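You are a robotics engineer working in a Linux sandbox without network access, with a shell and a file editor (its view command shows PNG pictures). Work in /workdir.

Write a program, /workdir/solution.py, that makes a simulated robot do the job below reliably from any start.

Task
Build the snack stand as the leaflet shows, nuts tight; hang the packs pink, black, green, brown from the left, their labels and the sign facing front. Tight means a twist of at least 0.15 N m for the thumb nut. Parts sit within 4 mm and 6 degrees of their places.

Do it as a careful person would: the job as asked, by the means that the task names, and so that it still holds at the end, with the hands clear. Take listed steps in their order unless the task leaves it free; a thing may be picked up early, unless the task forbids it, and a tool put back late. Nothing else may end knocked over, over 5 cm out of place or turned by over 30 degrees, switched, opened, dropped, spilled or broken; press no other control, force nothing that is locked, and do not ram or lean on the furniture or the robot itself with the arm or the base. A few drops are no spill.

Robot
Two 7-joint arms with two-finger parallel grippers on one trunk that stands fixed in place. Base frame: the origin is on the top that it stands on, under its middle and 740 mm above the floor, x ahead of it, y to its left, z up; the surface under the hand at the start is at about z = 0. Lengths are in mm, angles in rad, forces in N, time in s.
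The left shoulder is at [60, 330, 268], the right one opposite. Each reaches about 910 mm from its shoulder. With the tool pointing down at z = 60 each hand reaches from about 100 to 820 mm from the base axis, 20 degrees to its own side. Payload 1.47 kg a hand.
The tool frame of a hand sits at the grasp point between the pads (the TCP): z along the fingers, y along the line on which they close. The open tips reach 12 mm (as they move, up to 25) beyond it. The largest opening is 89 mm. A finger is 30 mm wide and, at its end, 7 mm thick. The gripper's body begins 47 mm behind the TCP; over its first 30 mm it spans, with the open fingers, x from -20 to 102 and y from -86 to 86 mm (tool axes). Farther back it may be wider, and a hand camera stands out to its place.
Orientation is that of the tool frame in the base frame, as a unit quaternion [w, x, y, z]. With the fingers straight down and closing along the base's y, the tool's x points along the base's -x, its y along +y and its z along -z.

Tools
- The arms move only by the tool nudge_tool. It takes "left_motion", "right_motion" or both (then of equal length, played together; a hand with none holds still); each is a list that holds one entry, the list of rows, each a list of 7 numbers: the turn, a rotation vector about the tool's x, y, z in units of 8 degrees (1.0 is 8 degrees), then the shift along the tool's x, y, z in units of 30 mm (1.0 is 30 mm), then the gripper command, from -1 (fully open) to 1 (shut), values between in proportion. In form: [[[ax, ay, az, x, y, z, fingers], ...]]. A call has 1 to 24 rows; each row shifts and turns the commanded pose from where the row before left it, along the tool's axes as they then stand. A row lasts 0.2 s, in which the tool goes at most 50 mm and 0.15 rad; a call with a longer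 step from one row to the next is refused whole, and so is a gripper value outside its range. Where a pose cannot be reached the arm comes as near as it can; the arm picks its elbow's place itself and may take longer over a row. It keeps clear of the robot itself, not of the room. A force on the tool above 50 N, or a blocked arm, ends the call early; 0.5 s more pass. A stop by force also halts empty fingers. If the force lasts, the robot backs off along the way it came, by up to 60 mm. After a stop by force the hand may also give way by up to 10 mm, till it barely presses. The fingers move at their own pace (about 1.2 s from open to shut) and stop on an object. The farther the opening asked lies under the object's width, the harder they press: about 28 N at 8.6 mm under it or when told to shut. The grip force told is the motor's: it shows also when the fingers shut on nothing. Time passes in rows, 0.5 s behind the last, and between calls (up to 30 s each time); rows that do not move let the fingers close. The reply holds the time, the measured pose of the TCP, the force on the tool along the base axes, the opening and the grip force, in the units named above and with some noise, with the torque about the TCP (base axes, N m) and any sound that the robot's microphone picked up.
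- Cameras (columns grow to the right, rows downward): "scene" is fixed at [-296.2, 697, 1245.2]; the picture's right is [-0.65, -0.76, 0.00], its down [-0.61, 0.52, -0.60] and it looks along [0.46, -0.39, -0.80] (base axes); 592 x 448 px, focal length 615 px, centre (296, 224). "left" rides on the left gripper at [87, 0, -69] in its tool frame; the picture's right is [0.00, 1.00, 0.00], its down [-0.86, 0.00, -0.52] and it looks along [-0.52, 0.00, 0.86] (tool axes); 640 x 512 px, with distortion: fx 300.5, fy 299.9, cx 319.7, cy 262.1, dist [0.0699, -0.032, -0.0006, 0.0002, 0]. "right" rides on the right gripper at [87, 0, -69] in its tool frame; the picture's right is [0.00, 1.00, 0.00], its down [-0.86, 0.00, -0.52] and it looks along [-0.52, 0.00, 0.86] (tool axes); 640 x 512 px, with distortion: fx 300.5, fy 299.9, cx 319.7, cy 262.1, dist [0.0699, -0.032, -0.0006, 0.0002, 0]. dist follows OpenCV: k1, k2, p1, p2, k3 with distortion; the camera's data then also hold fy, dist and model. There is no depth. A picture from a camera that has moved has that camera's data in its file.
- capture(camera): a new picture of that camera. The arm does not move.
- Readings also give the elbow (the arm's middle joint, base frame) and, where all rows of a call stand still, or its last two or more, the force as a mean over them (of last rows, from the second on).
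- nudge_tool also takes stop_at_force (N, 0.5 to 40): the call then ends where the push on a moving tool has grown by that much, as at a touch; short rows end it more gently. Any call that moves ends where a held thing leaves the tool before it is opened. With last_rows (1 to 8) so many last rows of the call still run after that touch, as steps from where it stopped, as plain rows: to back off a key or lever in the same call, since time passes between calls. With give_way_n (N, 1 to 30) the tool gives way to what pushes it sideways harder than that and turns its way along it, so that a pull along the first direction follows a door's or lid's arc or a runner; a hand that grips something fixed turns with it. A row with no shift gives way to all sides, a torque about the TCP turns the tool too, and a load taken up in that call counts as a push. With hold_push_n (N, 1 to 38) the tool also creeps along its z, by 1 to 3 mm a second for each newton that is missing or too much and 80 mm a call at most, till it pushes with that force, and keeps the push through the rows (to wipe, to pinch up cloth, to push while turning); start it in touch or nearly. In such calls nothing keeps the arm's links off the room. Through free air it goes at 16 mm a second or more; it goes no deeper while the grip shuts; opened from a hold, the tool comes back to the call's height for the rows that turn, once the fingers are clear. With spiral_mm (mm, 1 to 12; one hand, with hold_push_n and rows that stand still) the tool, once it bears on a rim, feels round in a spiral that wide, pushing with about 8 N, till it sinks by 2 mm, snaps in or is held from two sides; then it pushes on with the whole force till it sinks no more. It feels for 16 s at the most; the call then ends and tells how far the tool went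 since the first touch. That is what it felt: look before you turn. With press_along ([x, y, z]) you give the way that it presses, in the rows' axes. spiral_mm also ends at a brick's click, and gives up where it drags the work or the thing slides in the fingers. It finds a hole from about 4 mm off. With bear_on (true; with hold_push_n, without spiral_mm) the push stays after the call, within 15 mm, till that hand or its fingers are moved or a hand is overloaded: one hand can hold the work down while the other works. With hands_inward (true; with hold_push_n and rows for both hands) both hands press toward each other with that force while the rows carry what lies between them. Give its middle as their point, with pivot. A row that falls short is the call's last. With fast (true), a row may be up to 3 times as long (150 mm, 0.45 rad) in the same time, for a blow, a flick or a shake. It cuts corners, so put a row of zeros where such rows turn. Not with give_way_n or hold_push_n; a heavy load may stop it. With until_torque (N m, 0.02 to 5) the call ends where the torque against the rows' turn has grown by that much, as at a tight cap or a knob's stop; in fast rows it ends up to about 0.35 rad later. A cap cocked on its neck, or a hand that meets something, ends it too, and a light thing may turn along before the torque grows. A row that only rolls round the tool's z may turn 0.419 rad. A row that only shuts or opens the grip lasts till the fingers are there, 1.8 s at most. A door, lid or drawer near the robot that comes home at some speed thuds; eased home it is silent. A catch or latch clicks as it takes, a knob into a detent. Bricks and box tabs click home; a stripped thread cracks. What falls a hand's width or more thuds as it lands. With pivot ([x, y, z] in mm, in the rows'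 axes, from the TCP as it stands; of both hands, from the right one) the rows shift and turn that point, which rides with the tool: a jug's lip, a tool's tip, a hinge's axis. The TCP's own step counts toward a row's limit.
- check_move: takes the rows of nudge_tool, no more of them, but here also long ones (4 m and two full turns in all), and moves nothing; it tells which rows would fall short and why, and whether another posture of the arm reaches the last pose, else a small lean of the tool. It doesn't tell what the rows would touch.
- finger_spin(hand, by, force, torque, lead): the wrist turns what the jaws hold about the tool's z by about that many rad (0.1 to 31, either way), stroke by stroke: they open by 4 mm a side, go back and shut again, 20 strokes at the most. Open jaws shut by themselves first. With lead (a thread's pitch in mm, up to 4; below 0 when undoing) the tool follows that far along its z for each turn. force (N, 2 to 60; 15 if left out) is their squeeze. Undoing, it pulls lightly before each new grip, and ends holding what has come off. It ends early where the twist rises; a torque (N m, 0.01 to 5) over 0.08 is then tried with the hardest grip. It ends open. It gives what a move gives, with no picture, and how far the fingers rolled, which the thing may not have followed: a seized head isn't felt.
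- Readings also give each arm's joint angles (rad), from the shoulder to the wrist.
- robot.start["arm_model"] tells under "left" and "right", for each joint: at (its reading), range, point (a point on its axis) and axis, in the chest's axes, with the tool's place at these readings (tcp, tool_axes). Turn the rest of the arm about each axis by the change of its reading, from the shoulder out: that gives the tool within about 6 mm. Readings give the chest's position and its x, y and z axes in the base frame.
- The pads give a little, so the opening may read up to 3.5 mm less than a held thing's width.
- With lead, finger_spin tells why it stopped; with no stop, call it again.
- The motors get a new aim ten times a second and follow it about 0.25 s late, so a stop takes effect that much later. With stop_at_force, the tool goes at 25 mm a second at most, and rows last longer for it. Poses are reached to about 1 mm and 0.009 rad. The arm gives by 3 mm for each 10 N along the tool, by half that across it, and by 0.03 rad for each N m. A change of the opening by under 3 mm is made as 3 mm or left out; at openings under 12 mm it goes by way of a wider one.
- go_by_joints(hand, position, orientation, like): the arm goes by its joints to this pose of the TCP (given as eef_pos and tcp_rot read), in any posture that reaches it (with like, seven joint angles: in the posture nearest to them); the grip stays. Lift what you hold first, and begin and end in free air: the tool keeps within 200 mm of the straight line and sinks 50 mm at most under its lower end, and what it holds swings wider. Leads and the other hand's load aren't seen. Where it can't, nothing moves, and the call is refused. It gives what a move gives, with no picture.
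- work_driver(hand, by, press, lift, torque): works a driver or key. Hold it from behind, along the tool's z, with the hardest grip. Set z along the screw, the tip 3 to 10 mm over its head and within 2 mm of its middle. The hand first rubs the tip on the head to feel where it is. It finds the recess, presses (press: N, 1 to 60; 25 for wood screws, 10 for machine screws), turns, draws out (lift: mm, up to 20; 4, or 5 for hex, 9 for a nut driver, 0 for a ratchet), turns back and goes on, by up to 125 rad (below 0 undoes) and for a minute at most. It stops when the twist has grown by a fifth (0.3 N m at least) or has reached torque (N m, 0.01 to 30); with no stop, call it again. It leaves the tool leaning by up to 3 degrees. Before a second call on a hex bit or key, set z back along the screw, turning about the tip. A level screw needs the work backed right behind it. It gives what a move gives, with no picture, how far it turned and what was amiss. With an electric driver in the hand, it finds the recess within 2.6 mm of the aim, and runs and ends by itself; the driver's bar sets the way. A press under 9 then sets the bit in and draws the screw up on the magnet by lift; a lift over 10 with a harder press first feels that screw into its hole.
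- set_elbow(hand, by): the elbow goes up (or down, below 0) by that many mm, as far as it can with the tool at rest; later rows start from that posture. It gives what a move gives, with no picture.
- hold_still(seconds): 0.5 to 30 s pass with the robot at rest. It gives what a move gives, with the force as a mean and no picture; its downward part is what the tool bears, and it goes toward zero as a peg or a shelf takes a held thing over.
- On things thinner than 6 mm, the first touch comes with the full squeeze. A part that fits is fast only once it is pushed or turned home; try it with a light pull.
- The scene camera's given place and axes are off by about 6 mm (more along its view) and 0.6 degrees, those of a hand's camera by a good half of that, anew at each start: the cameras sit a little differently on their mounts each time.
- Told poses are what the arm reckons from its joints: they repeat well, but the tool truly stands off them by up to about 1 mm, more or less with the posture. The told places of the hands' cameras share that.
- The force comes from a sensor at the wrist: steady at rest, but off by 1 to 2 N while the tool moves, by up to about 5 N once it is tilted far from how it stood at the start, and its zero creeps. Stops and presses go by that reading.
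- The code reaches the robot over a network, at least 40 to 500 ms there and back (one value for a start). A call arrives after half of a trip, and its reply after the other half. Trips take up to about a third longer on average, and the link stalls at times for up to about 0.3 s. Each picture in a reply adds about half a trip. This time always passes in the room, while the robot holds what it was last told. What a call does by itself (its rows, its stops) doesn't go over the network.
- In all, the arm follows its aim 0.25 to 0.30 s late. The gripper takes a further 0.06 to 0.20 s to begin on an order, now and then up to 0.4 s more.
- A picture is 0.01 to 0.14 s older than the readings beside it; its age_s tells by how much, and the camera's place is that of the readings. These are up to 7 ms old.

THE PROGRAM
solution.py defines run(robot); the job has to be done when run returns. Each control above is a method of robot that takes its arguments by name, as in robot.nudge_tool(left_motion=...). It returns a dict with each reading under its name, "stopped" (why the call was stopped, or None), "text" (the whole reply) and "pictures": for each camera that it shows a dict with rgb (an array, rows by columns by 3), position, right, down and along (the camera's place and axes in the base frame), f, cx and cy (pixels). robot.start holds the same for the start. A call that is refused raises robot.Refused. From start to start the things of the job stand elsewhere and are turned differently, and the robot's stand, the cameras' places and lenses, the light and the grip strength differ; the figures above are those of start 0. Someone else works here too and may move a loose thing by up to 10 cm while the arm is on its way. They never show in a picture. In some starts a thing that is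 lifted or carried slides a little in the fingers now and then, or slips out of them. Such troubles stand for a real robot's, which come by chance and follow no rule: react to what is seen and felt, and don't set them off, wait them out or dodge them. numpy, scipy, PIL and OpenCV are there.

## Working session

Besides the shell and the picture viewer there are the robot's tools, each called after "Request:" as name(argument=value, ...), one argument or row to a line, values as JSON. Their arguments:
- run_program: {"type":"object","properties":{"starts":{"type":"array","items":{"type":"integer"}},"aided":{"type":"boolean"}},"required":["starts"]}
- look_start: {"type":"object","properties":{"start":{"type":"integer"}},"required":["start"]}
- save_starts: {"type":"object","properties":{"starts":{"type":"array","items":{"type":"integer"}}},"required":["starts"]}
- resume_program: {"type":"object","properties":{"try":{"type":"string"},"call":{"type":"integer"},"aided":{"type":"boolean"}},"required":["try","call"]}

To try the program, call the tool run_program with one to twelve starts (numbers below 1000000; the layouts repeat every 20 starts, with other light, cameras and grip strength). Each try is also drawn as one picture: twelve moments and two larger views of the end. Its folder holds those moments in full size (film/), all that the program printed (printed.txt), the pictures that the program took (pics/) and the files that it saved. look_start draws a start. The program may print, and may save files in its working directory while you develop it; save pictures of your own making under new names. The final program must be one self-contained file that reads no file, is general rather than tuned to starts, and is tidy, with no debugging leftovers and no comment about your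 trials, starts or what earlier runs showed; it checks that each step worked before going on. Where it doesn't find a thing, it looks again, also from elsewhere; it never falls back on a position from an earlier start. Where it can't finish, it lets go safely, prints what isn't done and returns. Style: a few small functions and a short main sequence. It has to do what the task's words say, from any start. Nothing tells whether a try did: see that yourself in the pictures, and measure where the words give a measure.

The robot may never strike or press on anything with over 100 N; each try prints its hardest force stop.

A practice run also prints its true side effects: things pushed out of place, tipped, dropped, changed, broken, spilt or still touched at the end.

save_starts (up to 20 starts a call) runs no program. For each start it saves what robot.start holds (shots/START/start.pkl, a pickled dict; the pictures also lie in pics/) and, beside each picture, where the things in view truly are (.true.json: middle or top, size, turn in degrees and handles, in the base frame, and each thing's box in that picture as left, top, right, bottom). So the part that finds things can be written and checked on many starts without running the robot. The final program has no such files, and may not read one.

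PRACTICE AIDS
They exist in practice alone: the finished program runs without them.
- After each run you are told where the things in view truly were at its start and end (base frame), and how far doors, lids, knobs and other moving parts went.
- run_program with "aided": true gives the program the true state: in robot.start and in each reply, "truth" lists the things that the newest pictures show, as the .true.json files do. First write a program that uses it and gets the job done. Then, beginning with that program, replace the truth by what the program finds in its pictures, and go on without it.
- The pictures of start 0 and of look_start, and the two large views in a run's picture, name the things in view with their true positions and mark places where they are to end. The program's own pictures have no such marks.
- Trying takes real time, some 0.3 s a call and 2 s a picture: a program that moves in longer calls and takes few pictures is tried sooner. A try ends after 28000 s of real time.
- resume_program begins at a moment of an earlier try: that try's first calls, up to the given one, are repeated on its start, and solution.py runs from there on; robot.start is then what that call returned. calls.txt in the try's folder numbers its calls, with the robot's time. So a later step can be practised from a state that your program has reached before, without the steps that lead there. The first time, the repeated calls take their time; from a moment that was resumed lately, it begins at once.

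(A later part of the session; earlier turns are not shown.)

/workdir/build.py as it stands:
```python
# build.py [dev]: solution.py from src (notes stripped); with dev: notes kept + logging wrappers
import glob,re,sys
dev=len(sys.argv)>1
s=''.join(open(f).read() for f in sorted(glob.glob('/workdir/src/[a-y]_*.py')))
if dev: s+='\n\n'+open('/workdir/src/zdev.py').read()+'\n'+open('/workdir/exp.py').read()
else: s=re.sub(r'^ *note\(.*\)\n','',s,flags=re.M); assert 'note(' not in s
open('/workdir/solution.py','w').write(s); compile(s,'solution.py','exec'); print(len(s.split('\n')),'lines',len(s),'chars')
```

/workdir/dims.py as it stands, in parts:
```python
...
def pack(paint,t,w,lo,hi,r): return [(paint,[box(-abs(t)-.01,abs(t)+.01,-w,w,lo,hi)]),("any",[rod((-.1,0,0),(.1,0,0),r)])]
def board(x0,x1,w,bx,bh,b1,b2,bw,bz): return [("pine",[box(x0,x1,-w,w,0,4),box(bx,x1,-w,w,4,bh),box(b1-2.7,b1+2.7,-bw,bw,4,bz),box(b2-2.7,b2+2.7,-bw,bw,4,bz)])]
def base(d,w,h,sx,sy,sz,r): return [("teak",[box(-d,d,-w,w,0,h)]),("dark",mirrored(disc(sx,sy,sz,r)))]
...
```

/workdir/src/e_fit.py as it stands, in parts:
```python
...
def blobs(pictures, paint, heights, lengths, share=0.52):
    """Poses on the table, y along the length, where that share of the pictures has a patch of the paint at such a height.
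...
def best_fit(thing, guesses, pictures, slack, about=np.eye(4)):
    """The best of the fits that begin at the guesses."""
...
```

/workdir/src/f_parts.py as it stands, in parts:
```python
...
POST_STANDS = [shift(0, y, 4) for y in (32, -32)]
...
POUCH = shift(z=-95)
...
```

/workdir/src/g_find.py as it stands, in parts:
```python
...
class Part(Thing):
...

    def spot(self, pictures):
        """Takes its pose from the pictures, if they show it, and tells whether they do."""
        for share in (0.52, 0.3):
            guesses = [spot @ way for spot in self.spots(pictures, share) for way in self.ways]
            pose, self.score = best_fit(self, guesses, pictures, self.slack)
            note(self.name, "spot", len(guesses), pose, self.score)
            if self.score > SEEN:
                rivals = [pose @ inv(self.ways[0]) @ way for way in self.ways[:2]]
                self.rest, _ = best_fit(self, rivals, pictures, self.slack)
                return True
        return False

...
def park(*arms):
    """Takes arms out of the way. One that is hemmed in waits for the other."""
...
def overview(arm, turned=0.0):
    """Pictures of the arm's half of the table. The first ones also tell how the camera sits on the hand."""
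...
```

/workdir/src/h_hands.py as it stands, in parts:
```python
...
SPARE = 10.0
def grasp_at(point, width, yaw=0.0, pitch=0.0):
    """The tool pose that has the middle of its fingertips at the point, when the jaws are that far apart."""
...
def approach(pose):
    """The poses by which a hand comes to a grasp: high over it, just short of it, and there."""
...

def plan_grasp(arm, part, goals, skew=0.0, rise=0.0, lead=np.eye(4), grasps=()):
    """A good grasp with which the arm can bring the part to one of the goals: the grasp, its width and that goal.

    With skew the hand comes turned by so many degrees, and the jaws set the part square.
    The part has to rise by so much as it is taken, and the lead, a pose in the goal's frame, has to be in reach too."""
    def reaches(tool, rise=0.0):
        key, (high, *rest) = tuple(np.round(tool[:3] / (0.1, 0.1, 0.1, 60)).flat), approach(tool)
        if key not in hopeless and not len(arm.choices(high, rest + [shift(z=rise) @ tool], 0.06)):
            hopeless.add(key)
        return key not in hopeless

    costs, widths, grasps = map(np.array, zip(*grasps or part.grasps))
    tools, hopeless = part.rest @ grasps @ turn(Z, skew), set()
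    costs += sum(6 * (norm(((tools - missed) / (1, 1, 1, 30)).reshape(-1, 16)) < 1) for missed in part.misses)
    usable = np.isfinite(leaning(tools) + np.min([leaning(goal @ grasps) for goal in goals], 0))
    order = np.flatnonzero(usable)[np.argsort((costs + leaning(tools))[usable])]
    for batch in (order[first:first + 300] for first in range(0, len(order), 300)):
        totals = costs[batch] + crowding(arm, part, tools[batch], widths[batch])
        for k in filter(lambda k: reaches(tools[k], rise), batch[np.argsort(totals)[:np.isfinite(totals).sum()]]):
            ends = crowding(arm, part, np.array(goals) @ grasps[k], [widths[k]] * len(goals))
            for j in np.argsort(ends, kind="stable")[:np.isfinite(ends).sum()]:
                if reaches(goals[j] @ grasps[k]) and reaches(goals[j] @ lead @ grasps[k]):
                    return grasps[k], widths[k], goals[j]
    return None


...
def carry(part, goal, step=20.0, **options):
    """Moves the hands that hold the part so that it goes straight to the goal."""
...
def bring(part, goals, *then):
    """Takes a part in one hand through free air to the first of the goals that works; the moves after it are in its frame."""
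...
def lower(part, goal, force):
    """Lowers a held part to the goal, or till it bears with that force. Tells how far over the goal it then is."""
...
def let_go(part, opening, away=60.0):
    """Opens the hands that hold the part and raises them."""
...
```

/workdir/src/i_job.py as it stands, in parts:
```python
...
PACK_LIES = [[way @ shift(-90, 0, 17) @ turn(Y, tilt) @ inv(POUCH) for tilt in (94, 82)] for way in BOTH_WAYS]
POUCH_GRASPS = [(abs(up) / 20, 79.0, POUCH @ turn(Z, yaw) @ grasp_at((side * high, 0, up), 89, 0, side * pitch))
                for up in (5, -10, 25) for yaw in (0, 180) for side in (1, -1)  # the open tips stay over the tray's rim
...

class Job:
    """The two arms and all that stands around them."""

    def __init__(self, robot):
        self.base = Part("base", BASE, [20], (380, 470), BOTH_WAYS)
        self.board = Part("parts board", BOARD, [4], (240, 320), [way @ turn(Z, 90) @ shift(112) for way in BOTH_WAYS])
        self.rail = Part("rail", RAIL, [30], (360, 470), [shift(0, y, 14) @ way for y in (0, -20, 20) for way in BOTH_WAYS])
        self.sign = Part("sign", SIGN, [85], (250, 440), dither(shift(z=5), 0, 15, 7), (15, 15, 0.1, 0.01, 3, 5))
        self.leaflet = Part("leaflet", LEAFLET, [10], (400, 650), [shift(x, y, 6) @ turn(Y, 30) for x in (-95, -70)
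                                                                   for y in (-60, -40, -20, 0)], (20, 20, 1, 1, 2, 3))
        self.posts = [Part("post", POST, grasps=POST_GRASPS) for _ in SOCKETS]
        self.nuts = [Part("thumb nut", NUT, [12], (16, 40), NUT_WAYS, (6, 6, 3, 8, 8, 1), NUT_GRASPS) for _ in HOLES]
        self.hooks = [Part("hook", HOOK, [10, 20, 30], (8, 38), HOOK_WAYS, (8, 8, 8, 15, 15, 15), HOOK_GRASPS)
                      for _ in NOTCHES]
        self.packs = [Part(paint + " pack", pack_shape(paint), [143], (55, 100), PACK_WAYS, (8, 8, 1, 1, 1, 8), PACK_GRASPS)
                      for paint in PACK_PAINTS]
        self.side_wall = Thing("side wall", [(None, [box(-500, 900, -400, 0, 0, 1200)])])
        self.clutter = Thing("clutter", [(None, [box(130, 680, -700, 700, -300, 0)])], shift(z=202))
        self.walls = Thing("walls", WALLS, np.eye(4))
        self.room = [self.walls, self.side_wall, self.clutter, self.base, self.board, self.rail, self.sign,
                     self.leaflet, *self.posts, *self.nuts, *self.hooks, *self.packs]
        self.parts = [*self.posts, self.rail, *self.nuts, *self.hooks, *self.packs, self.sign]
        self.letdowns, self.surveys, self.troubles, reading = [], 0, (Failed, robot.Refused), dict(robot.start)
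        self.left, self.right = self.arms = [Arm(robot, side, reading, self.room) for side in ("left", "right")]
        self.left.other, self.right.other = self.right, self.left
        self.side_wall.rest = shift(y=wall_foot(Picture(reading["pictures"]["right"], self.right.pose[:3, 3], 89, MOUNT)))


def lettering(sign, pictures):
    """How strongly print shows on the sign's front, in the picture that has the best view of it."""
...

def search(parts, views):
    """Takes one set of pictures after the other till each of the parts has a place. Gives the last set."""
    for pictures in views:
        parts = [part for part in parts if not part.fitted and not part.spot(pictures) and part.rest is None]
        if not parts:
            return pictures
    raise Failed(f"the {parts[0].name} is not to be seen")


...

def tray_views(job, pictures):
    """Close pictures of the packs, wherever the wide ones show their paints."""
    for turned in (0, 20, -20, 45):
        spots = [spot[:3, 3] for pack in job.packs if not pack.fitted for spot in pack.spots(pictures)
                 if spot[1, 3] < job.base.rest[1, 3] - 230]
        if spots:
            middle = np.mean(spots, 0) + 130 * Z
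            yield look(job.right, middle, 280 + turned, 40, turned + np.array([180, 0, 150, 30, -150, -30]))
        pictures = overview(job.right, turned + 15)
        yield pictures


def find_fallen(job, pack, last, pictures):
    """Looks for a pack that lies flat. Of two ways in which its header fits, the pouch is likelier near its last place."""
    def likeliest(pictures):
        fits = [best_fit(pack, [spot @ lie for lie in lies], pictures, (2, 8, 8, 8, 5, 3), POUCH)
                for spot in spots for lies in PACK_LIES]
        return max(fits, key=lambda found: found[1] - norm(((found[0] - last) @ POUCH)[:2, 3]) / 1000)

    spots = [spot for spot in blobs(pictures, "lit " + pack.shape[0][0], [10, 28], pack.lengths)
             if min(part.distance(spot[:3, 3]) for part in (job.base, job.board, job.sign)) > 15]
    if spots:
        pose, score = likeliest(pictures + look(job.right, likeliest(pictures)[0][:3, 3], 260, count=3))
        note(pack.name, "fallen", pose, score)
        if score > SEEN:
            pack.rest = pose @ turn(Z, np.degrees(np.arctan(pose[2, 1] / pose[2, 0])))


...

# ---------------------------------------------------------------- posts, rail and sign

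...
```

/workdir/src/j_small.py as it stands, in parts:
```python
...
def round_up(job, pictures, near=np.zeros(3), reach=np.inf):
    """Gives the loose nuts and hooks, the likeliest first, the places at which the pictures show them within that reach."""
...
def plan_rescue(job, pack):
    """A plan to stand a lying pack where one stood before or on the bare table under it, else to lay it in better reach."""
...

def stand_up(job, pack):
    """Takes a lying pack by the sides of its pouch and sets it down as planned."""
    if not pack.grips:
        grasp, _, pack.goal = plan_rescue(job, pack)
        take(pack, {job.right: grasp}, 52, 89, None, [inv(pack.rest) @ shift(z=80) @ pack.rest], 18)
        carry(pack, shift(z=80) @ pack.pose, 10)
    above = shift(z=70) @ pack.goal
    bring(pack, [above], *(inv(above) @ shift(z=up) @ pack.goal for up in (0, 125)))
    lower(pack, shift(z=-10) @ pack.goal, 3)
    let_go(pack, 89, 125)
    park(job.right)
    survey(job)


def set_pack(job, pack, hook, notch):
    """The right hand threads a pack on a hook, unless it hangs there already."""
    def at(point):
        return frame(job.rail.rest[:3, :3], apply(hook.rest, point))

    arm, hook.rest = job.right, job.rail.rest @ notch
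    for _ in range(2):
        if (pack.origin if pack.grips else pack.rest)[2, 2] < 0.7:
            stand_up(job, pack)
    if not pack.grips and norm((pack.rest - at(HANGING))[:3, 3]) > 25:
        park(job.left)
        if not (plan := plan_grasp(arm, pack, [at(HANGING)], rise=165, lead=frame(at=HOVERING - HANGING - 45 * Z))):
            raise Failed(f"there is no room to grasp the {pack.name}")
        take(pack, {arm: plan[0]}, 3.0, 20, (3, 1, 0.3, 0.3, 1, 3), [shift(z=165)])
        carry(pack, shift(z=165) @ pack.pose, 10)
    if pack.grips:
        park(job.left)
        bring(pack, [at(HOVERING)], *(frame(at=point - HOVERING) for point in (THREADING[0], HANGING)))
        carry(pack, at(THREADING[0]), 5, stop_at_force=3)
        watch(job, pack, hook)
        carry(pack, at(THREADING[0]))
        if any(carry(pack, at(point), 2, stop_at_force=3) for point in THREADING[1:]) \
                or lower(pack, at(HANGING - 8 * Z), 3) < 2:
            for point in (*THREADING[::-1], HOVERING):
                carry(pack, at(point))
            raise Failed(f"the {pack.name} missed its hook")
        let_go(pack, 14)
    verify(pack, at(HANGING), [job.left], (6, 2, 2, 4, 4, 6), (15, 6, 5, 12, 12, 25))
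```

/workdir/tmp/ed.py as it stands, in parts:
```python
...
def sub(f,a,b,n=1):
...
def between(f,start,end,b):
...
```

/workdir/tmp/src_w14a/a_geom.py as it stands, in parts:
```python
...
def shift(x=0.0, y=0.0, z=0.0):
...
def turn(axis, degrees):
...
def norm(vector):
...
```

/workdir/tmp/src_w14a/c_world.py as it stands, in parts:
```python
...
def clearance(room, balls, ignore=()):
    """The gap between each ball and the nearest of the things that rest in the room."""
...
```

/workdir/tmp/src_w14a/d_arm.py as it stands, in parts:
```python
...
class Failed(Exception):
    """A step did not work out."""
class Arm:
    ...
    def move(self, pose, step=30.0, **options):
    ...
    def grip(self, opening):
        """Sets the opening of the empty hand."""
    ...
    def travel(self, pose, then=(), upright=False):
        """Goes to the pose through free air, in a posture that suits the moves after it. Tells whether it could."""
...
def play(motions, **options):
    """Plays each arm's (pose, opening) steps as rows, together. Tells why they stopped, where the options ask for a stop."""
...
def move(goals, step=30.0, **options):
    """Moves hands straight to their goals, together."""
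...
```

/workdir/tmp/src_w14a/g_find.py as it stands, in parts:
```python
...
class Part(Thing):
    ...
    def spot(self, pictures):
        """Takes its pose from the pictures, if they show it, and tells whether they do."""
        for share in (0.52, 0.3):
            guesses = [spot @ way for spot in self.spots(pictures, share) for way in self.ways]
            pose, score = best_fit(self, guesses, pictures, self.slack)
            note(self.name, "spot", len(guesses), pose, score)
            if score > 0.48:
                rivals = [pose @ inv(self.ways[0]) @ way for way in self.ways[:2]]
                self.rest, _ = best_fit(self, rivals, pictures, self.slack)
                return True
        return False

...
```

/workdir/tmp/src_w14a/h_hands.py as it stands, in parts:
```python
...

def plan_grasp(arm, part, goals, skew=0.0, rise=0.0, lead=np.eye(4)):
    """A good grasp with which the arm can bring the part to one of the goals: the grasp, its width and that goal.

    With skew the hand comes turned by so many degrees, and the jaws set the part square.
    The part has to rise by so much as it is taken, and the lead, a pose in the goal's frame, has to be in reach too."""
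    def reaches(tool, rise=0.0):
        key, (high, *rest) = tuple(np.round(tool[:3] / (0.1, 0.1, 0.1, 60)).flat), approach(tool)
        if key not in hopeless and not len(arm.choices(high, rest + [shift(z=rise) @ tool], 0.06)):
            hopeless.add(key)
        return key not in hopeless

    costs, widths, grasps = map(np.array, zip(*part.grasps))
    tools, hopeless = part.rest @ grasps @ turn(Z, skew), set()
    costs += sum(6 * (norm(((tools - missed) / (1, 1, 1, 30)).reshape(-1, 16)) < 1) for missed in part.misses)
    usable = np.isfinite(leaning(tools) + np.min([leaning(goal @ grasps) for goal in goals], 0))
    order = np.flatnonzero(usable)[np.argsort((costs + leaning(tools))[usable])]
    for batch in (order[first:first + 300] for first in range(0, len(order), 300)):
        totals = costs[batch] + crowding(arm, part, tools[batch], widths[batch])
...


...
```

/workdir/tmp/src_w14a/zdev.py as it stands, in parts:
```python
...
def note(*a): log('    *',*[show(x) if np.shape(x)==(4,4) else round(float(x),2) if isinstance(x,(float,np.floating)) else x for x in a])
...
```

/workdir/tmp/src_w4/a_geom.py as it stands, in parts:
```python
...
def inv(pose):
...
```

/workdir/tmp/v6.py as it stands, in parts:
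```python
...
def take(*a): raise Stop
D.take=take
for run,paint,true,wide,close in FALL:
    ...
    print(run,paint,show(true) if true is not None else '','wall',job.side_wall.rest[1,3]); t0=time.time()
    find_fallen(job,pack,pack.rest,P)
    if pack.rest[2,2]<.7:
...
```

```bash
cd /workdir && grep -nE "fallen|stand up|PRINT|^-- |nudge|pack spot" runs/047_start117/log.txt | grep -vE "p\[ ?1(59|60)" | cut -c1-210 | head -70
```

```text
38:    * pink pack spot 7 [ 364.1 -394.5  136.3] y-6.9 z[-0.04   0.006] 0.9
39:    * black pack spot 0 [0. 0. 0.] y0.0 z[0. 0.] 0.0
40:    * black pack spot 0 [0. 0. 0.] y0.0 z[0. 0.] 0.0
41:    * green pack spot 7 [ 425.9 -402.   136.4] y-6.7 z[-0.037  0.009] 0.85
42:    * brown pack spot 7 [ 95.7  -6.9 136.4] y54.0 z[ 0.001 -0.001] 0.44
43:    * brown pack spot 7 [ 95.7  -6.9 136.4] y54.0 z[ 0.001 -0.001] 0.44
58:    * black pack fallen [ 327.6 -516.2   10.2] y-116.3 z[ 0.935 -0.354] 0.64
65:    * brown pack fallen [ 239.9 -489.8   30.5] y-130.0 z[-0.086 -0.985] 0.64
67:-- pack brown pack [ 239.9 -489.8   30.5] y85.0 z[-0.086 -0.985]
68:    * stand up [ 247.3 -404.6   39.6] y-95.0 z[0.039 0.443] [ 240.9 -380.3  135.3] y90.0 z[0. 0.] [ 240.9 -358.5   52.2] y-90.0 z[-0.    -0.819]
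71:  #104 r nudge7 t270.1 p[ 247.3 -404.6   64.6] y84.7 z[0.038 0.446] w88.8/0 F[-0.7  0.1 -0.2] M[ 0.   -0.09 -0.05]  {'stop_at_force': 6}  
72:  #105 r nudge9 t272.6 p[ 246.8 -404.    39.4] y84.7 z[0.038 0.446] w88.8/0 F[-0.5 -0.3 -0.1] M[ 0.04 -0.07 -0.03]  {'stop_at_force': 6}  
73:  #106 r nudge1 t275.1 p[ 248.3 -405.5   42.7] y85.0 z[0.041 0.439] w45.2/25 F[-1.8 -0.9  7.5] M[ 0.02 -0.13  0.  ]    
74:  #107 r nudge9 t277.6 p[ 246.8 -403.8  120.5] y85.0 z[0.041 0.439] w44.4/22 F[-0.5  0.  -0.3] M[ 0.   -0.07 -0.04]    
77:  #110 r nudge23 t287.5 p[ 241.1 -358.2   58.7] y90.0 z[ 0.    -0.821] w44.0/23 F[-0.8  0.1  0. ] M[-0.06 -0.1   0.11]  {'stop_at_force': 3} stopped in row 20 (right hand): the force on the tool changed by a
78:  #111 r nudge1 t289.0 p[ 241.  -358.2   58.6] y90.1 z[ 0.002 -0.821] w88.8/0 F[-0.9  0.1 -0.2] M[-0.02 -0.08  0.1 ]    
79:  #112 r nudge11 t291.9 p[ 240.8 -358.4  184.1] y89.9 z[ 0.003 -0.82 ] w88.8/0 F[-0.8 -0.1 -1. ] M[-0.1  -0.07  0.09]    
123:    * pink pack spot 7 [ 363.8 -394.5  136. ] y-6.8 z[-0.008  0.005] 0.84
124:    * black pack spot 0 [0. 0. 0.] y0.0 z[0. 0.] 0.0
125:    * black pack spot 0 [0. 0. 0.] y0.0 z[0. 0.] 0.0
126:    * green pack spot 7 [ 425.4 -402.1  135.7] y-6.7 z[-0.008  0.006] 0.86
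127:    * brown pack spot 14 [ 151.9 -419.   136.6] y-1.1 z[ 0.002 -0.003] 0.43
128:    * brown pack spot 21 [ 151.9 -419.   136.6] y-1.1 z[ 0.002 -0.003] 0.43
141:    * black pack fallen [ 327.2 -516.1   10. ] y-130.7 z[ 0.932 -0.362] 0.65
147:    * brown pack fallen [546.1 382.1  35.2] y163.2 z[-0.978  0.095] 0.5
153:PRINT brown pack there is no room to stand the brown pack up
154:-- pack black pack [ 327.2 -516.1   10. ] y158.8 z[ 0.932 -0.362]
155:    * stand up [ 250.2 -486.2   33.8] y-21.2 z[-0.553  0.215] [ 240.9 -380.3  135.3] y60.0 z[0. 0.] [ 230.  -399.1   52.2] y60.0 z[0.41  0.709]
159:  #170 r nudge8 t433.1 p[ 250.7 -486.3   59.4] y159.0 z[-0.557  0.213] w88.8/0 F[-1.2  0.  -0.4] M[ 0.02 -0.12 -0.04]  {'stop_at_force': 6}  
160:  #171 r nudge9 t435.6 p[ 250.  -486.5   34.9] y159.0 z[-0.557  0.213] w88.8/0 F[-1.3 -0.2  0.1] M[ 0.04 -0.16 -0.07]  {'stop_at_force': 6}  
161:  #172 r nudge1 t437.8 p[ 250.8 -486.3   35.5] y158.8 z[-0.551  0.217] w36.0/2 F[-0.4  0.1  0.3] M[ 0.02 -0.09 -0.02]    
162:  #173 r nudge9 t440.3 p[ 250.  -486.1  115.2] y158.8 z[-0.551  0.217] w22.0/27 F[-1.3  0.  -0.6] M[ 0.03 -0.14 -0.06]    
163:PRINT black pack it slipped from the right hand
164:  #174 r nudge21 t444.6 p[ 250.3 -486.6   51. ] y158.9 z[-0.549  0.217] w22.0/28 F[-1.1 -0.1 -0.4] M[ 0.03 -0.13 -0.05]  {'stop_at_force': 3} stopped in row 18 (right hand): the force on the tool changed by
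165:  #175 r nudge1 t445.9 p[ 250.8 -486.7   51.5] y158.8 z[-0.548  0.215] w32.8/2 F[-1.3  0.3  2. ] M[ 0.04 -0.23 -0.04]    
166:  #176 r nudge13 t449.1 p[ 251.4 -486.3  110.2] y158.9 z[-0.55   0.215] w31.6/0 F[-1.4  0.1 -0.2] M[ 0.01 -0.15 -0.05]  {'stop_at_force': 10}  
209:    * pink pack spot 7 [ 363.8 -394.5  135.8] y-6.8 z[-0.013  0.002] 0.84
210:    * black pack spot 0 [0. 0. 0.] y0.0 z[0. 0.] 0.0
211:    * black pack spot 0 [0. 0. 0.] y0.0 z[0. 0.] 0.0
212:    * green pack spot 7 [ 426.  -401.9  136.2] y-6.7 z[-0.039  0.01 ] 0.86
213:    * brown pack spot 7 [ 94.6  -7.1 136.4] y53.8 z[ 0.    -0.001] 0.47
214:    * brown pack spot 14 [ 94.6  -7.1 136.4] y53.8 z[ 0.    -0.001] 0.47
217:    * black pack fallen [ 312.  -563.4   17.3] y70.9 z[ 0.938 -0.346] 0.76
223:    * brown pack fallen [540.2 377.7  43.4] y167.6 z[-0.958  0.12 ] 0.44
232:    * stand up [ 227.6 -532.3   32.6] y-20.3 z[-0.004  0.002] [ 302.7 -461.2   30.7] y60.0 z[0.495 0.858] [ 257.1 -540.1   33. ] y60.0 z[0.07  0.121]
237:  #226 r nudge9 t572.2 p[ 227.1 -532.    57.3] y159.5 z[-0.004 -0.001] w88.8/0 F[-0.7  0.2 -0.3] M[-0.01 -0.1   0.  ]  {'stop_at_force': 6}  
238:  #227 r nudge9 t574.7 p[ 227.3 -532.5   32.1] y159.5 z[-0.004 -0.001] w88.8/0 F[-0.5  0.  -0.5] M[ 0.02 -0.08  0.  ]  {'stop_at_force': 6}  
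239:  #228 r nudge1 t577.1 p[ 228.1 -534.3   36.2] y159.7 z[-0.001 -0.006] w41.6/24 F[-2.9 -1.2  9.4] M[-0.09 -0.03 -0.02]    
240:  #229 r nudge9 t579.6 p[ 226.8 -532.   112.4] y159.7 z[-0.002  0.   ] w19.2/26 F[-0.6 -0.2 -0.8] M[ 0.06 -0.1  -0.01]    
241:PRINT black pack it slipped from the right hand
242:  #230 r nudge21 t583.1 p[ 227.5 -532.5   65.7] y159.7 z[-0.002  0.   ] w19.2/26 F[-0.9  0.   0.5] M[ 0.04 -0.12  0.  ]  {'stop_at_force': 3} stopped in row 14 (right hand): the force on the tool changed by
243:  #231 r nudge1 t584.4 p[ 227.6 -532.5   65.6] y159.7 z[-0.002  0.   ] w29.2/1 F[-0.7 -0.1 -0.3] M[ 0.03 -0.1   0.  ]    
244:  #232 r nudge12 t587.5 p[ 227.2 -532.2  125.4] y159.7 z[-0.002  0.   ] w29.2/0 F[-1.   0.  -0.5] M[ 0.02 -0.15 -0.01]  {'stop_at_force': 10}  
286:    * pink pack spot 7 [ 363.7 -394.4  136.3] y-6.8 z[-0.015  0.006] 0.83
287:    * black pack spot 0 [0. 0. 0.] y0.0 z[0. 0.] 0.0
288:    * black pack spot 0 [0. 0. 0.] y0.0 z[0. 0.] 0.0
289:    * green pack spot 7 [ 425.9 -401.9  136.8] y-6.7 z[-0.038  0.008] 0.86
290:    * brown pack spot 14 [ 150.6 -419.   136.3] y-2.0 z[ 0.001 -0.003] 0.45
291:    * brown pack spot 21 [ 150.6 -419.   136.3] y-2.0 z[ 0.001 -0.003] 0.45
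294:    * black pack fallen [ 331.3 -539.7   16.4] y76.1 z[ 0.951 -0.308] 0.73
296:    * stand up [ 252.5 -514.2   39.4] y-18.0 z[-0.557  0.181] [ 274.2 -521.2  132.5] y-90.0 z[0. 0.] [ 274.2 -499.4   49.3] y-90.0 z[ 0.    -0.819]
301:  #270 r nudge7 t699.3 p[ 252.8 -514.2   64.7] y161.7 z[-0.558  0.182] w88.8/0 F[-1.7  0.3 -0.3] M[ 0.   -0.19 -0.04]  {'stop_at_force': 6}  
302:  #271 r nudge9 t701.8 p[ 252.  -514.    38.9] y161.7 z[-0.56   0.182] w88.8/0 F[-1.4 -0.1  0. ] M[ 0.03 -0.18 -0.06]  {'stop_at_force': 6}  
303:  #272 r nudge1 t704.3 p[ 254.4 -515.3   41.9] y161.8 z[-0.556  0.177] w42.0/24 F[0.4 0.5 8.7] M[-0.09 -0.2  -0.04]    
304:  #273 r nudge9 t706.8 p[ 252.1 -514.1  119.6] y162.2 z[-0.557  0.182] w16.8/24 F[-1.5  0.2 -0.4] M[ 0.   -0.19 -0.04]    
305:PRINT black pack it slipped from the right hand
```

```bash
cd /workdir && cp tmp/src_w14a/h_hands.py src/h_hands.py && cp tmp/src_w14a/g_find.py src/g_find.py && cat > tmp/e1.py <<'E'
from ed import sub,between
sub('h_hands','''def plan_grasp(arm, part, goals, skew=0.0, rise=0.0, lead=np.eye(4)):''','''def plan_grasp(arm, part, goals, skew=0.0, rise=0.0, lead=np.eye(4), grasps=()):''')
sub('h_hands','''zip(*part.grasps))''','''zip(*grasps or part.grasps))''')
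sub('g_find','''    def spot(self, pictures):''','''    def spot(self, pictures, least=0.48):''')
sub('g_find','''if score > 0.48:''','''if score > least:''')
between('i_job','POUCH_GRASPS =','\n\nclass Job','''POUCH_GRASPS = [(abs(up) / 20, 89 - SPARE, POUCH @ turn(Z, yaw) @ grasp_at((side * high, 0, up), 89, 0, side * pitch))
                for up in (5, -10, 25) for yaw in (0, 180) for side in (1, -1)
                for pitch, high in ((45, 3), (55, 1), (70, -2), (90, -6), (110, -2))]
''')
between('i_job','def search(parts, views):','def tray_views(','''def search(job, parts):
    """Takes one set of pictures of the table after the other till each of the parts has a place. Gives the last set."""
    for _ in range(4):
        job.surveys += 1
        pictures = overview(job.left, 25 * job.surveys - 25) + overview(job.right, 25 * job.surveys - 25)
        parts = [part for part in parts if not part.fitted and not part.spot(pictures) and part.rest is None]
        if not parts:
            return pictures
    raise Failed(f"the {parts[0].name} is not to be seen")


''')
sub('i_job','for turned in (0, 20, -20, 45):','for turned in (0, 50, -30, 90):')
between('i_job','def find_fallen(','# ---------------------------------------------------------------- posts, rail and sign','''def spot_fallen(job, pack, pictures):
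    """Takes a pack's pose from the pictures if they show it lying. Its pouch is likelier on the side of its last place."""
    fits = [best_fit(pack, [spot @ lie for lie in lies], pictures, (2, 8, 8, 8, 5, 3), POUCH)
            for spot in blobs(pictures, "lit " + pack.shape[0][0], [10, 28], pack.lengths) for lies in PACK_LIES
            if norm((spot - pack.rest)[:2, 3]) < 350 and clearance([job.base, job.sign], spot[None, :, 3])[0] > 15]
    pose, score = max(fits + [(pack.rest, 0.0)], key=lambda found: found[1] - norm(((found[0] - pack.rest) @ POUCH)[:2, 3]) / 1000)
    note(pack.name, "fallen", pose, score)
    if score > 0.48:
        pack.rest = pose @ turn(Z, np.degrees(np.arctan(pose[2, 1] / pose[2, 0])))
    return score > 0.48


def find_packs(job, pictures):
    """Finds the loose packs, standing or fallen. One that is not to be seen keeps its place, if it has one."""
    missing, views = [pack for pack in job.packs if not pack.fitted], tray_views(job, pictures)
    while missing and (pictures := next(views, None)) is not None:
        missing = [pack for pack in missing if not pack.spot(pictures, 0.6)
                   and (pack.rest is None or not spot_fallen(job, pack, pictures))]
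    park(job.right)
    if any(pack.rest is None for pack in missing):
        raise Failed("a pack is not to be seen")


def survey(job):
    """Finds the parts on the table. What is already built goes with the base, and what has two like faces keeps its front."""
    before, job.clutter.rest = job.base.rest, shift(z=202)
    fronts = {part: part.rest for part in (job.sign, *job.packs) if part.rest is not None}
    pictures = search(job, (job.base, job.board, job.rail, job.sign, job.leaflet))
    if job.sign not in fronts and lettering(job.sign, pictures) < 0.06:
        job.sign.rest = job.sign.rest @ turn(Z, 180)
    if before is not None and norm((job.base.rest - before)[:3, 3]) > 5:
        for part in (part for part in job.parts if part.fitted):
            part.rest = job.base.rest @ inv(before) @ part.rest
    for post, stand in zip(job.posts, POST_STANDS):
        post.rest = post.rest if post.fitted else job.board.rest @ stand
    round_up(job, pictures)
    find_packs(job, pictures[-3:])
    for part in (part for part, pose in fronts.items() if pose[:3, 1] @ part.rest[:3, 1] < 0):
        part.rest = part.rest @ turn(Z, 180)
    job.clutter.rest = shift(z=58)


''')
between('j_small','def stand_up(job, pack):','def set_pack(','''def stand_up(job, pack):
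    """Takes a lying pack by the sides of its soft pouch, as deep as the tray lets the fingers, and sets it down as planned."""
    arm = job.right
    if not pack.grips:
        grasp, _, pack.goal = plan_rescue(job, pack)
        high, *_, there = approach(pack.rest @ grasp)
        pack.misses.append(there)
        arm.grip(89)
        if not arm.travel(high, [there, shift(z=80) @ there]):
            raise Failed(f"the right hand can't reach the {pack.name}")
        arm.move(there, 3, stop_at_force=4)
        pack.origin, pack.grips[arm], arm.narrowest = pack.rest, inv(arm.here) @ pack.rest, 8
        play({arm: 2 * [(arm.aim, 0)]})
        carry(pack, shift(z=80) @ pack.pose, 10)
    above = shift(z=70) @ pack.goal
    bring(pack, [above], *(inv(above) @ shift(z=up) @ pack.goal for up in (0, 125)))
    lower(pack, shift(z=-10) @ pack.goal, 3)
    let_go(pack, 89, 125)
    park(arm)
    survey(job)


''')
E
PYTHONPATH=tmp python tmp/e1.py && grep -n "SEEN\|table_views" src/*.py; sed -i 's/find_fallen(job,pack,pack.rest,P)/spot_fallen(job,pack,P)/; s/^D.take=take/D.Arm.grip=take/' tmp/v6.py && ./py tmp/v6.py | cut -c1-200
```

```text
042_start100 black [ 194.1 -448.6   27.9] yaw 96.5 z[-0.   -0.97] wall -579.0
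    * black pack fallen [ 192.9 -449.7   24.3] yaw -78.0 z[-0.01 -1.  ] 0.73
    there is no room to stand the black pack up 2
042_start102 green [ 459.8 -665.5    7.5] yaw -71.1 z[-0.31 -0.95] wall -723.0
    * green pack fallen [ 456.3 -665.    11.2] yaw 99.1 z[-0.31 -0.95] 0.73
    * stand up [ 484.  -580.    22.5] yaw -108.1 z[0.02 0.06] [ 474.8 -514.    30.7] yaw -90.0 z[0.   0.99] [ 474.8 -604.    24.1] yaw 90.0 z[0.   0.14]
   ok 2
042_start103 black [  32.9 -437.8    8.2] yaw -97.6 z[-0.84  0.54] wall -624.0
    * black pack fallen [ 222. -400.  194.] yaw 12.3 z[-0.02  0.  ] 0.0
042_start106 black [ 428.2 -526.4    9.4] yaw -150.6 z[ 0.88 -0.47] wall -573.0
    * black pack fallen [ 426.5 -541.1    1.9] yaw 112.2 z[ 0.95 -0.29] 0.64
    there is no room to stand the black pack up 1
042_start106 green [ 442.1 -492.    10. ] yaw -16.3 z[-0.24 -0.97] wall -573.0
    * green pack fallen [ 442.7 -495.9    5.5] yaw 121.7 z[-0.22 -0.97] 0.82
    * stand up [ 462.5 -409.3   21.2] yaw -102.9 z[0.02 0.11] [ 456.  -343.7   30.7] yaw -90.0 z[0.   0.99] [ 456.  -433.6   24.1] yaw 90.0 z[0.   0.14]
   ok 2
042_start112 pink [ 521.1 -401.6   14.7] yaw 93.4 z[0.95 0.32] wall -579.0
    * pink pack fallen [ 525.8 -402.7   10.9] yaw 127.9 z[0.95 0.31] 0.78
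    * stand up [ 466.6 -422.2   25.5] yaw -161.7 z[-0.59 -0.2 ] [ 468.9 -421.4  132.5] yaw 30.0 z[0. 0.] [ 459.6 -426.8   69.3] yaw -150.0 z[0.71 0.41]
   ok 1
042_start112 black [ 98.1 -70.6   9.9] yaw 73.4 z[-0.34  0.93] wall -579.0
    * black pack fallen [100.2 -73.6  11.9] yaw -124.0 z[-0.31  0.95] 0.62
    * stand up [ 127.  -154.6   25.5] yaw -71.7 z[ 0.12 -0.37] [119.  -36.4  30.7] yaw -90.0 z[0.   0.99] [ 119.  -122.7   27.9] yaw -90.0 z[ 0.   -0.21]
   ok 1
042_start117 black [ 328.1 -516.3    9.6] yaw -97.2 z[ 0.93 -0.36] wall -624.0
    * black pack fallen [ 328.7 -515.8   12.7] yaw -136.2 z[ 0.93 -0.38] 0.67
    * stand up [ 252.2 -484.7   27.2] yaw -22.1 z[-0.56  0.23] [ 240.9 -380.3  135.3] yaw 60.0 z[0. 0.] [ 235.5 -389.6   52.2] yaw 60.0 z[0.41 0.71]
   ok 2
042_start117 brown [ 239.4 -488.6   31.9] yaw 53.6 z[-0.08 -0.97] wall -624.0
    * brown pack fallen [ 240.4 -485.7   37.7] yaw -98.3 z[-0.04 -0.97] 0.7
    * stand up [ 244.1 -402.4   29.1] yaw -92.6 z[0.02 0.37] [ 240.9 -380.3  135.3] yaw 90.0 z[0. 0.] [ 240.9 -369.5   52.2] yaw -90.0 z[-0.   -0.82]
   ok 2
041_start260 brown  wall -570.0
    * brown pack fallen [ 295.  -244.6   27.9] yaw 94.1 z[-0.48  0.87] 0.6
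    * stand up [ 335.9 -317.8   30.5] yaw 119.2 z[ 0.24 -0.43] [ 326.2 -324.4  136. ] yaw 0.0 z[0. 0.] [ 337.  -324.4   52.8] yaw 180.0 z[-0.82  0.  ]
   ok 3
041_start265 brown  wall -573.0
    * brown pack fallen [ 137.4 -218.6   20.6] yaw 124.1 z[-0.37  0.93] 0.68
    there is no room to stand the brown pack up 1
```

```bash
cd /workdir && python build.py dev
```

```text
1868 lines 96928 chars
```

Request:
resume_program(
  try="042_start117",
  call=54,
  aided=false,
)

```text
start 117: the program ran to its end; ended at 558 s after 157 calls; force stops 0; side effects: none; picture: runs/048_start117/film.png
truly, at the start (base frame, mm): stand base middle [274.0, -76.0, 18.0], turned -94.0 degrees; post middle [465.0, 300.0, 101.0], turned -91.0 degrees; post middle [464.0, 236.0, 101.0], turned -91.0 degrees; notched rail middle [401.0, -92.0, 29.0], turned 86.0 degrees; stand sign middle [488.0, -58.0, 50.0], turned -91.0 degrees; hook middle [407.0, 215.0, 23.0], turned 178.0 degrees; pink wafer hang pack middle [364.0, -394.0, 77.0], turned -97.0 degrees; hook middle [301.0, 239.0, 27.0], turned -91.0 degrees; spiral biscuit hang pack middle [241.0, -380.0, 77.0], turned -97.0 degrees; hook middle [377.0, 302.0, 26.0], turned -91.0 degrees; green wafer hang pack middle [425.0, -402.0, 77.0], turned -97.0 degrees; hook middle [484.0, 341.0, 16.0], turned 86.0 degrees; chocolate wafer hang pack middle [303.0, -387.0, 77.0], turned -97.0 degrees; thumb nut middle [209.0, 293.0, 8.0], turned 19.0 degrees; thumb nut middle [237.0, 240.0, 10.0], turned -91.0 degrees; rail rest middle [452.0, -57.0, 13.0], turned -91.0 degrees
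truly, at the end (base frame, mm): stand base middle [274.0, -76.0, 18.0], turned -94.0 degrees; post middle [465.0, 300.0, 101.0], turned -91.0 degrees; post middle [464.0, 236.0, 101.0], turned -91.0 degrees; notched rail middle [401.0, -92.0, 29.0], turned 86.0 degrees; stand sign middle [488.0, -58.0, 50.0], turned -91.0 degrees; hook middle [407.0, 215.0, 23.0], turned 178.0 degrees; pink wafer hang pack middle [380.0, -393.0, 77.0], turned -97.0 degrees; hook middle [301.0, 239.0, 27.0], turned -91.0 degrees; spiral biscuit hang pack middle [272.0, -494.0, 73.0], turned 82.0 degrees; hook middle [377.0, 302.0, 26.0], turned -91.0 degrees; green wafer hang pack middle [441.0, -401.0, 77.0], turned -97.0 degrees; hook middle [484.0, 341.0, 16.0], turned 86.0 degrees; chocolate wafer hang pack middle [249.0, -377.0, 77.0], turned -18.0 degrees; thumb nut middle [209.0, 293.0, 8.0], turned 19.0 degrees; thumb nut middle [237.0, 240.0, 10.0], turned -91.0 degrees
```

Request:
resume_program(
  try="042_start112",
  call=61,
  aided=false,
)

```text
start 112: the program ran to its end; ended at 262 s after 54 calls; force stops 0; side effects: none; picture: runs/049_start112/film.png
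truly, at the start (base frame, mm): stand base middle [305.0, -8.0, 18.0], turned -90.0 degrees; post middle [479.0, 346.0, 101.0], turned -92.0 degrees; post middle [476.0, 282.0, 101.0], turned -92.0 degrees; notched rail middle [433.0, -6.0, 29.0], turned -92.0 degrees; stand sign middle [491.0, -8.0, 50.0], turned -92.0 degrees; hook middle [316.0, 352.0, 27.0], turned -92.0 degrees; pink wafer hang pack middle [351.0, -328.0, 77.0], turned -95.0 degrees; hook middle [314.0, 288.0, 27.0], turned -92.0 degrees; spiral biscuit hang pack middle [227.0, -317.0, 77.0], turned -95.0 degrees; hook middle [391.0, 349.0, 26.0], turned -92.0 degrees; green wafer hang pack middle [413.0, -334.0, 77.0], turned -95.0 degrees; hook middle [389.0, 285.0, 26.0], turned -92.0 degrees; chocolate wafer hang pack middle [290.0, -322.0, 77.0], turned -95.0 degrees; thumb nut middle [251.0, 354.0, 10.0], turned -92.0 degrees; thumb nut middle [249.0, 290.0, 10.0], turned -92.0 degrees; rail rest middle [455.0, -7.0, 13.0], turned -92.0 degrees
truly, at the end (base frame, mm): stand base middle [305.0, -8.0, 18.0], turned -90.0 degrees; post middle [479.0, 346.0, 101.0], turned -92.0 degrees; post middle [476.0, 282.0, 101.0], turned -92.0 degrees; notched rail middle [433.0, -6.0, 29.0], turned -92.0 degrees; stand sign middle [491.0, -8.0, 50.0], turned -92.0 degrees; hook middle [316.0, 352.0, 27.0], turned -92.0 degrees; pink wafer hang pack middle [485.0, -420.0, 13.0], turned -76.0 degrees; hook middle [314.0, 288.0, 27.0], turned -92.0 degrees; spiral biscuit hang pack middle [123.0, -119.0, 14.0], turned -161.0 degrees; hook middle [391.0, 349.0, 26.0], turned -92.0 degrees; green wafer hang pack middle [413.0, -334.0, 77.0], turned -95.0 degrees; hook middle [389.0, 285.0, 26.0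], turned -92.0 degrees; chocolate wafer hang pack middle [290.0, -322.0, 77.0], turned -95.0 degrees; thumb nut middle [251.0, 354.0, 10.0], turned -92.0 degrees; thumb nut middle [249.0, 290.0, 10.0], turned -92.0 degrees
black pack there is no room to stand the black pack up
```

```bash
cd /workdir && ls && wc -l src/* && ls runs | tail -20 && grep -nE "fallen|pack spot|stand up|PRINT|^-- " runs/049_start112/log.txt | head -50
```

```text
ba.py
build.py
devlib.py
dims.py
dry.py
dryall
exp.py
expbase.py
fingerfit.py
lg
pics
py
runs
shots
solution.py
src
start0
tmp
tri.py
v.py
    74 src/a_geom.py
   159 src/b_cam.py
   225 src/c_world.py
   236 src/d_arm.py
    63 src/dev0.py
   121 src/e_fit.py
    37 src/f_parts.py
    99 src/g_find.py
   213 src/h_hands.py
   228 src/i_job.py
   278 src/j_small.py
    92 src/k_main.py
    24 src/kin0.py
    79 src/zdev.py
  1928 total
041_start268
041_start271
041_start274
041_start275
041_start276
041_start277
041_start278
042_start100
042_start102
042_start103
042_start106
042_start112
042_start117
043_start117
044_start117
045_start112
046_start117
047_start117
048_start117
049_start112
45:    * pink pack spot 0 [0. 0. 0.] y0.0 z[0. 0.] 0.0
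46:    * pink pack spot 0 [0. 0. 0.] y0.0 z[0. 0.] 0.0
47:    * pink pack fallen [ 328.1 -351.3  136. ] y-8.6 z[-0.007 -0.005] 0.0
48:    * black pack spot 0 [0. 0. 0.] y0.0 z[0. 0.] 0.0
49:    * black pack spot 0 [0. 0. 0.] y0.0 z[0. 0.] 0.0
50:    * black pack fallen [111.8 -64.8  14.7] y-63.4 z[-0.564  0.825] 0.42
51:    * green pack spot 7 [ 414.4 -330.   134.5] y-5.0 z[-0.054  0.007] 0.73
52:    * brown pack spot 0 [0. 0. 0.] y0.0 z[0. 0.] 0.0
53:    * brown pack spot 14 [ 288.7 -318.   134.2] y-5.2 z[-0.003  0.002] 0.77
62:    * pink pack spot 0 [0. 0. 0.] y0.0 z[0. 0.] 0.0
63:    * pink pack spot 0 [0. 0. 0.] y0.0 z[0. 0.] 0.0
64:    * pink pack fallen [ 547.2 -408.2   -4.2] y-150.3 z[0.958 0.195] 0.51
65:    * black pack spot 7 [ 91.5 -27.  136.5] y0.7 z[-0.003 -0.002] 0.36
66:    * black pack spot 14 [ 91.5 -27.  136.5] y0.7 z[-0.003 -0.002] 0.36
67:    * black pack fallen [ 205.9 -333.7  193.7] y-8.0 z[-0.018  0.006] 0.0
77:    * black pack spot 0 [0. 0. 0.] y0.0 z[0. 0.] 0.0
78:    * black pack spot 14 [ 294.3 -323.8  136.3] y-89.5 z[0.004 0.001] 0.27
79:    * black pack fallen [105.7 -68.8  12.1] y-59.3 z[-0.406  0.912] 0.38
88:    * black pack spot 7 [ 90.9 -22.8 136.5] y-5.7 z[-0.001  0.002] 0.23
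89:    * black pack spot 14 [ 91.7 -28.3 136.4] y-49.1 z[-0.002  0.001] 0.19
90:    * black pack fallen [115.7 -67.2  32.1] y72.3 z[-0.359  0.923] 0.56
91:-- pack green pack [ 414.3 -330.   134.6] y-5.0 z[-0.059  0.007]
92:-- now [ 414.3 -330.   134.6] y-5.0 z[-0.059  0.007] 0.0
93:-- pack black pack [115.7 -67.2  32.1] y-68.8 z[-0.359  0.923]
94:PRINT black pack there is no room to stand the black pack up
```

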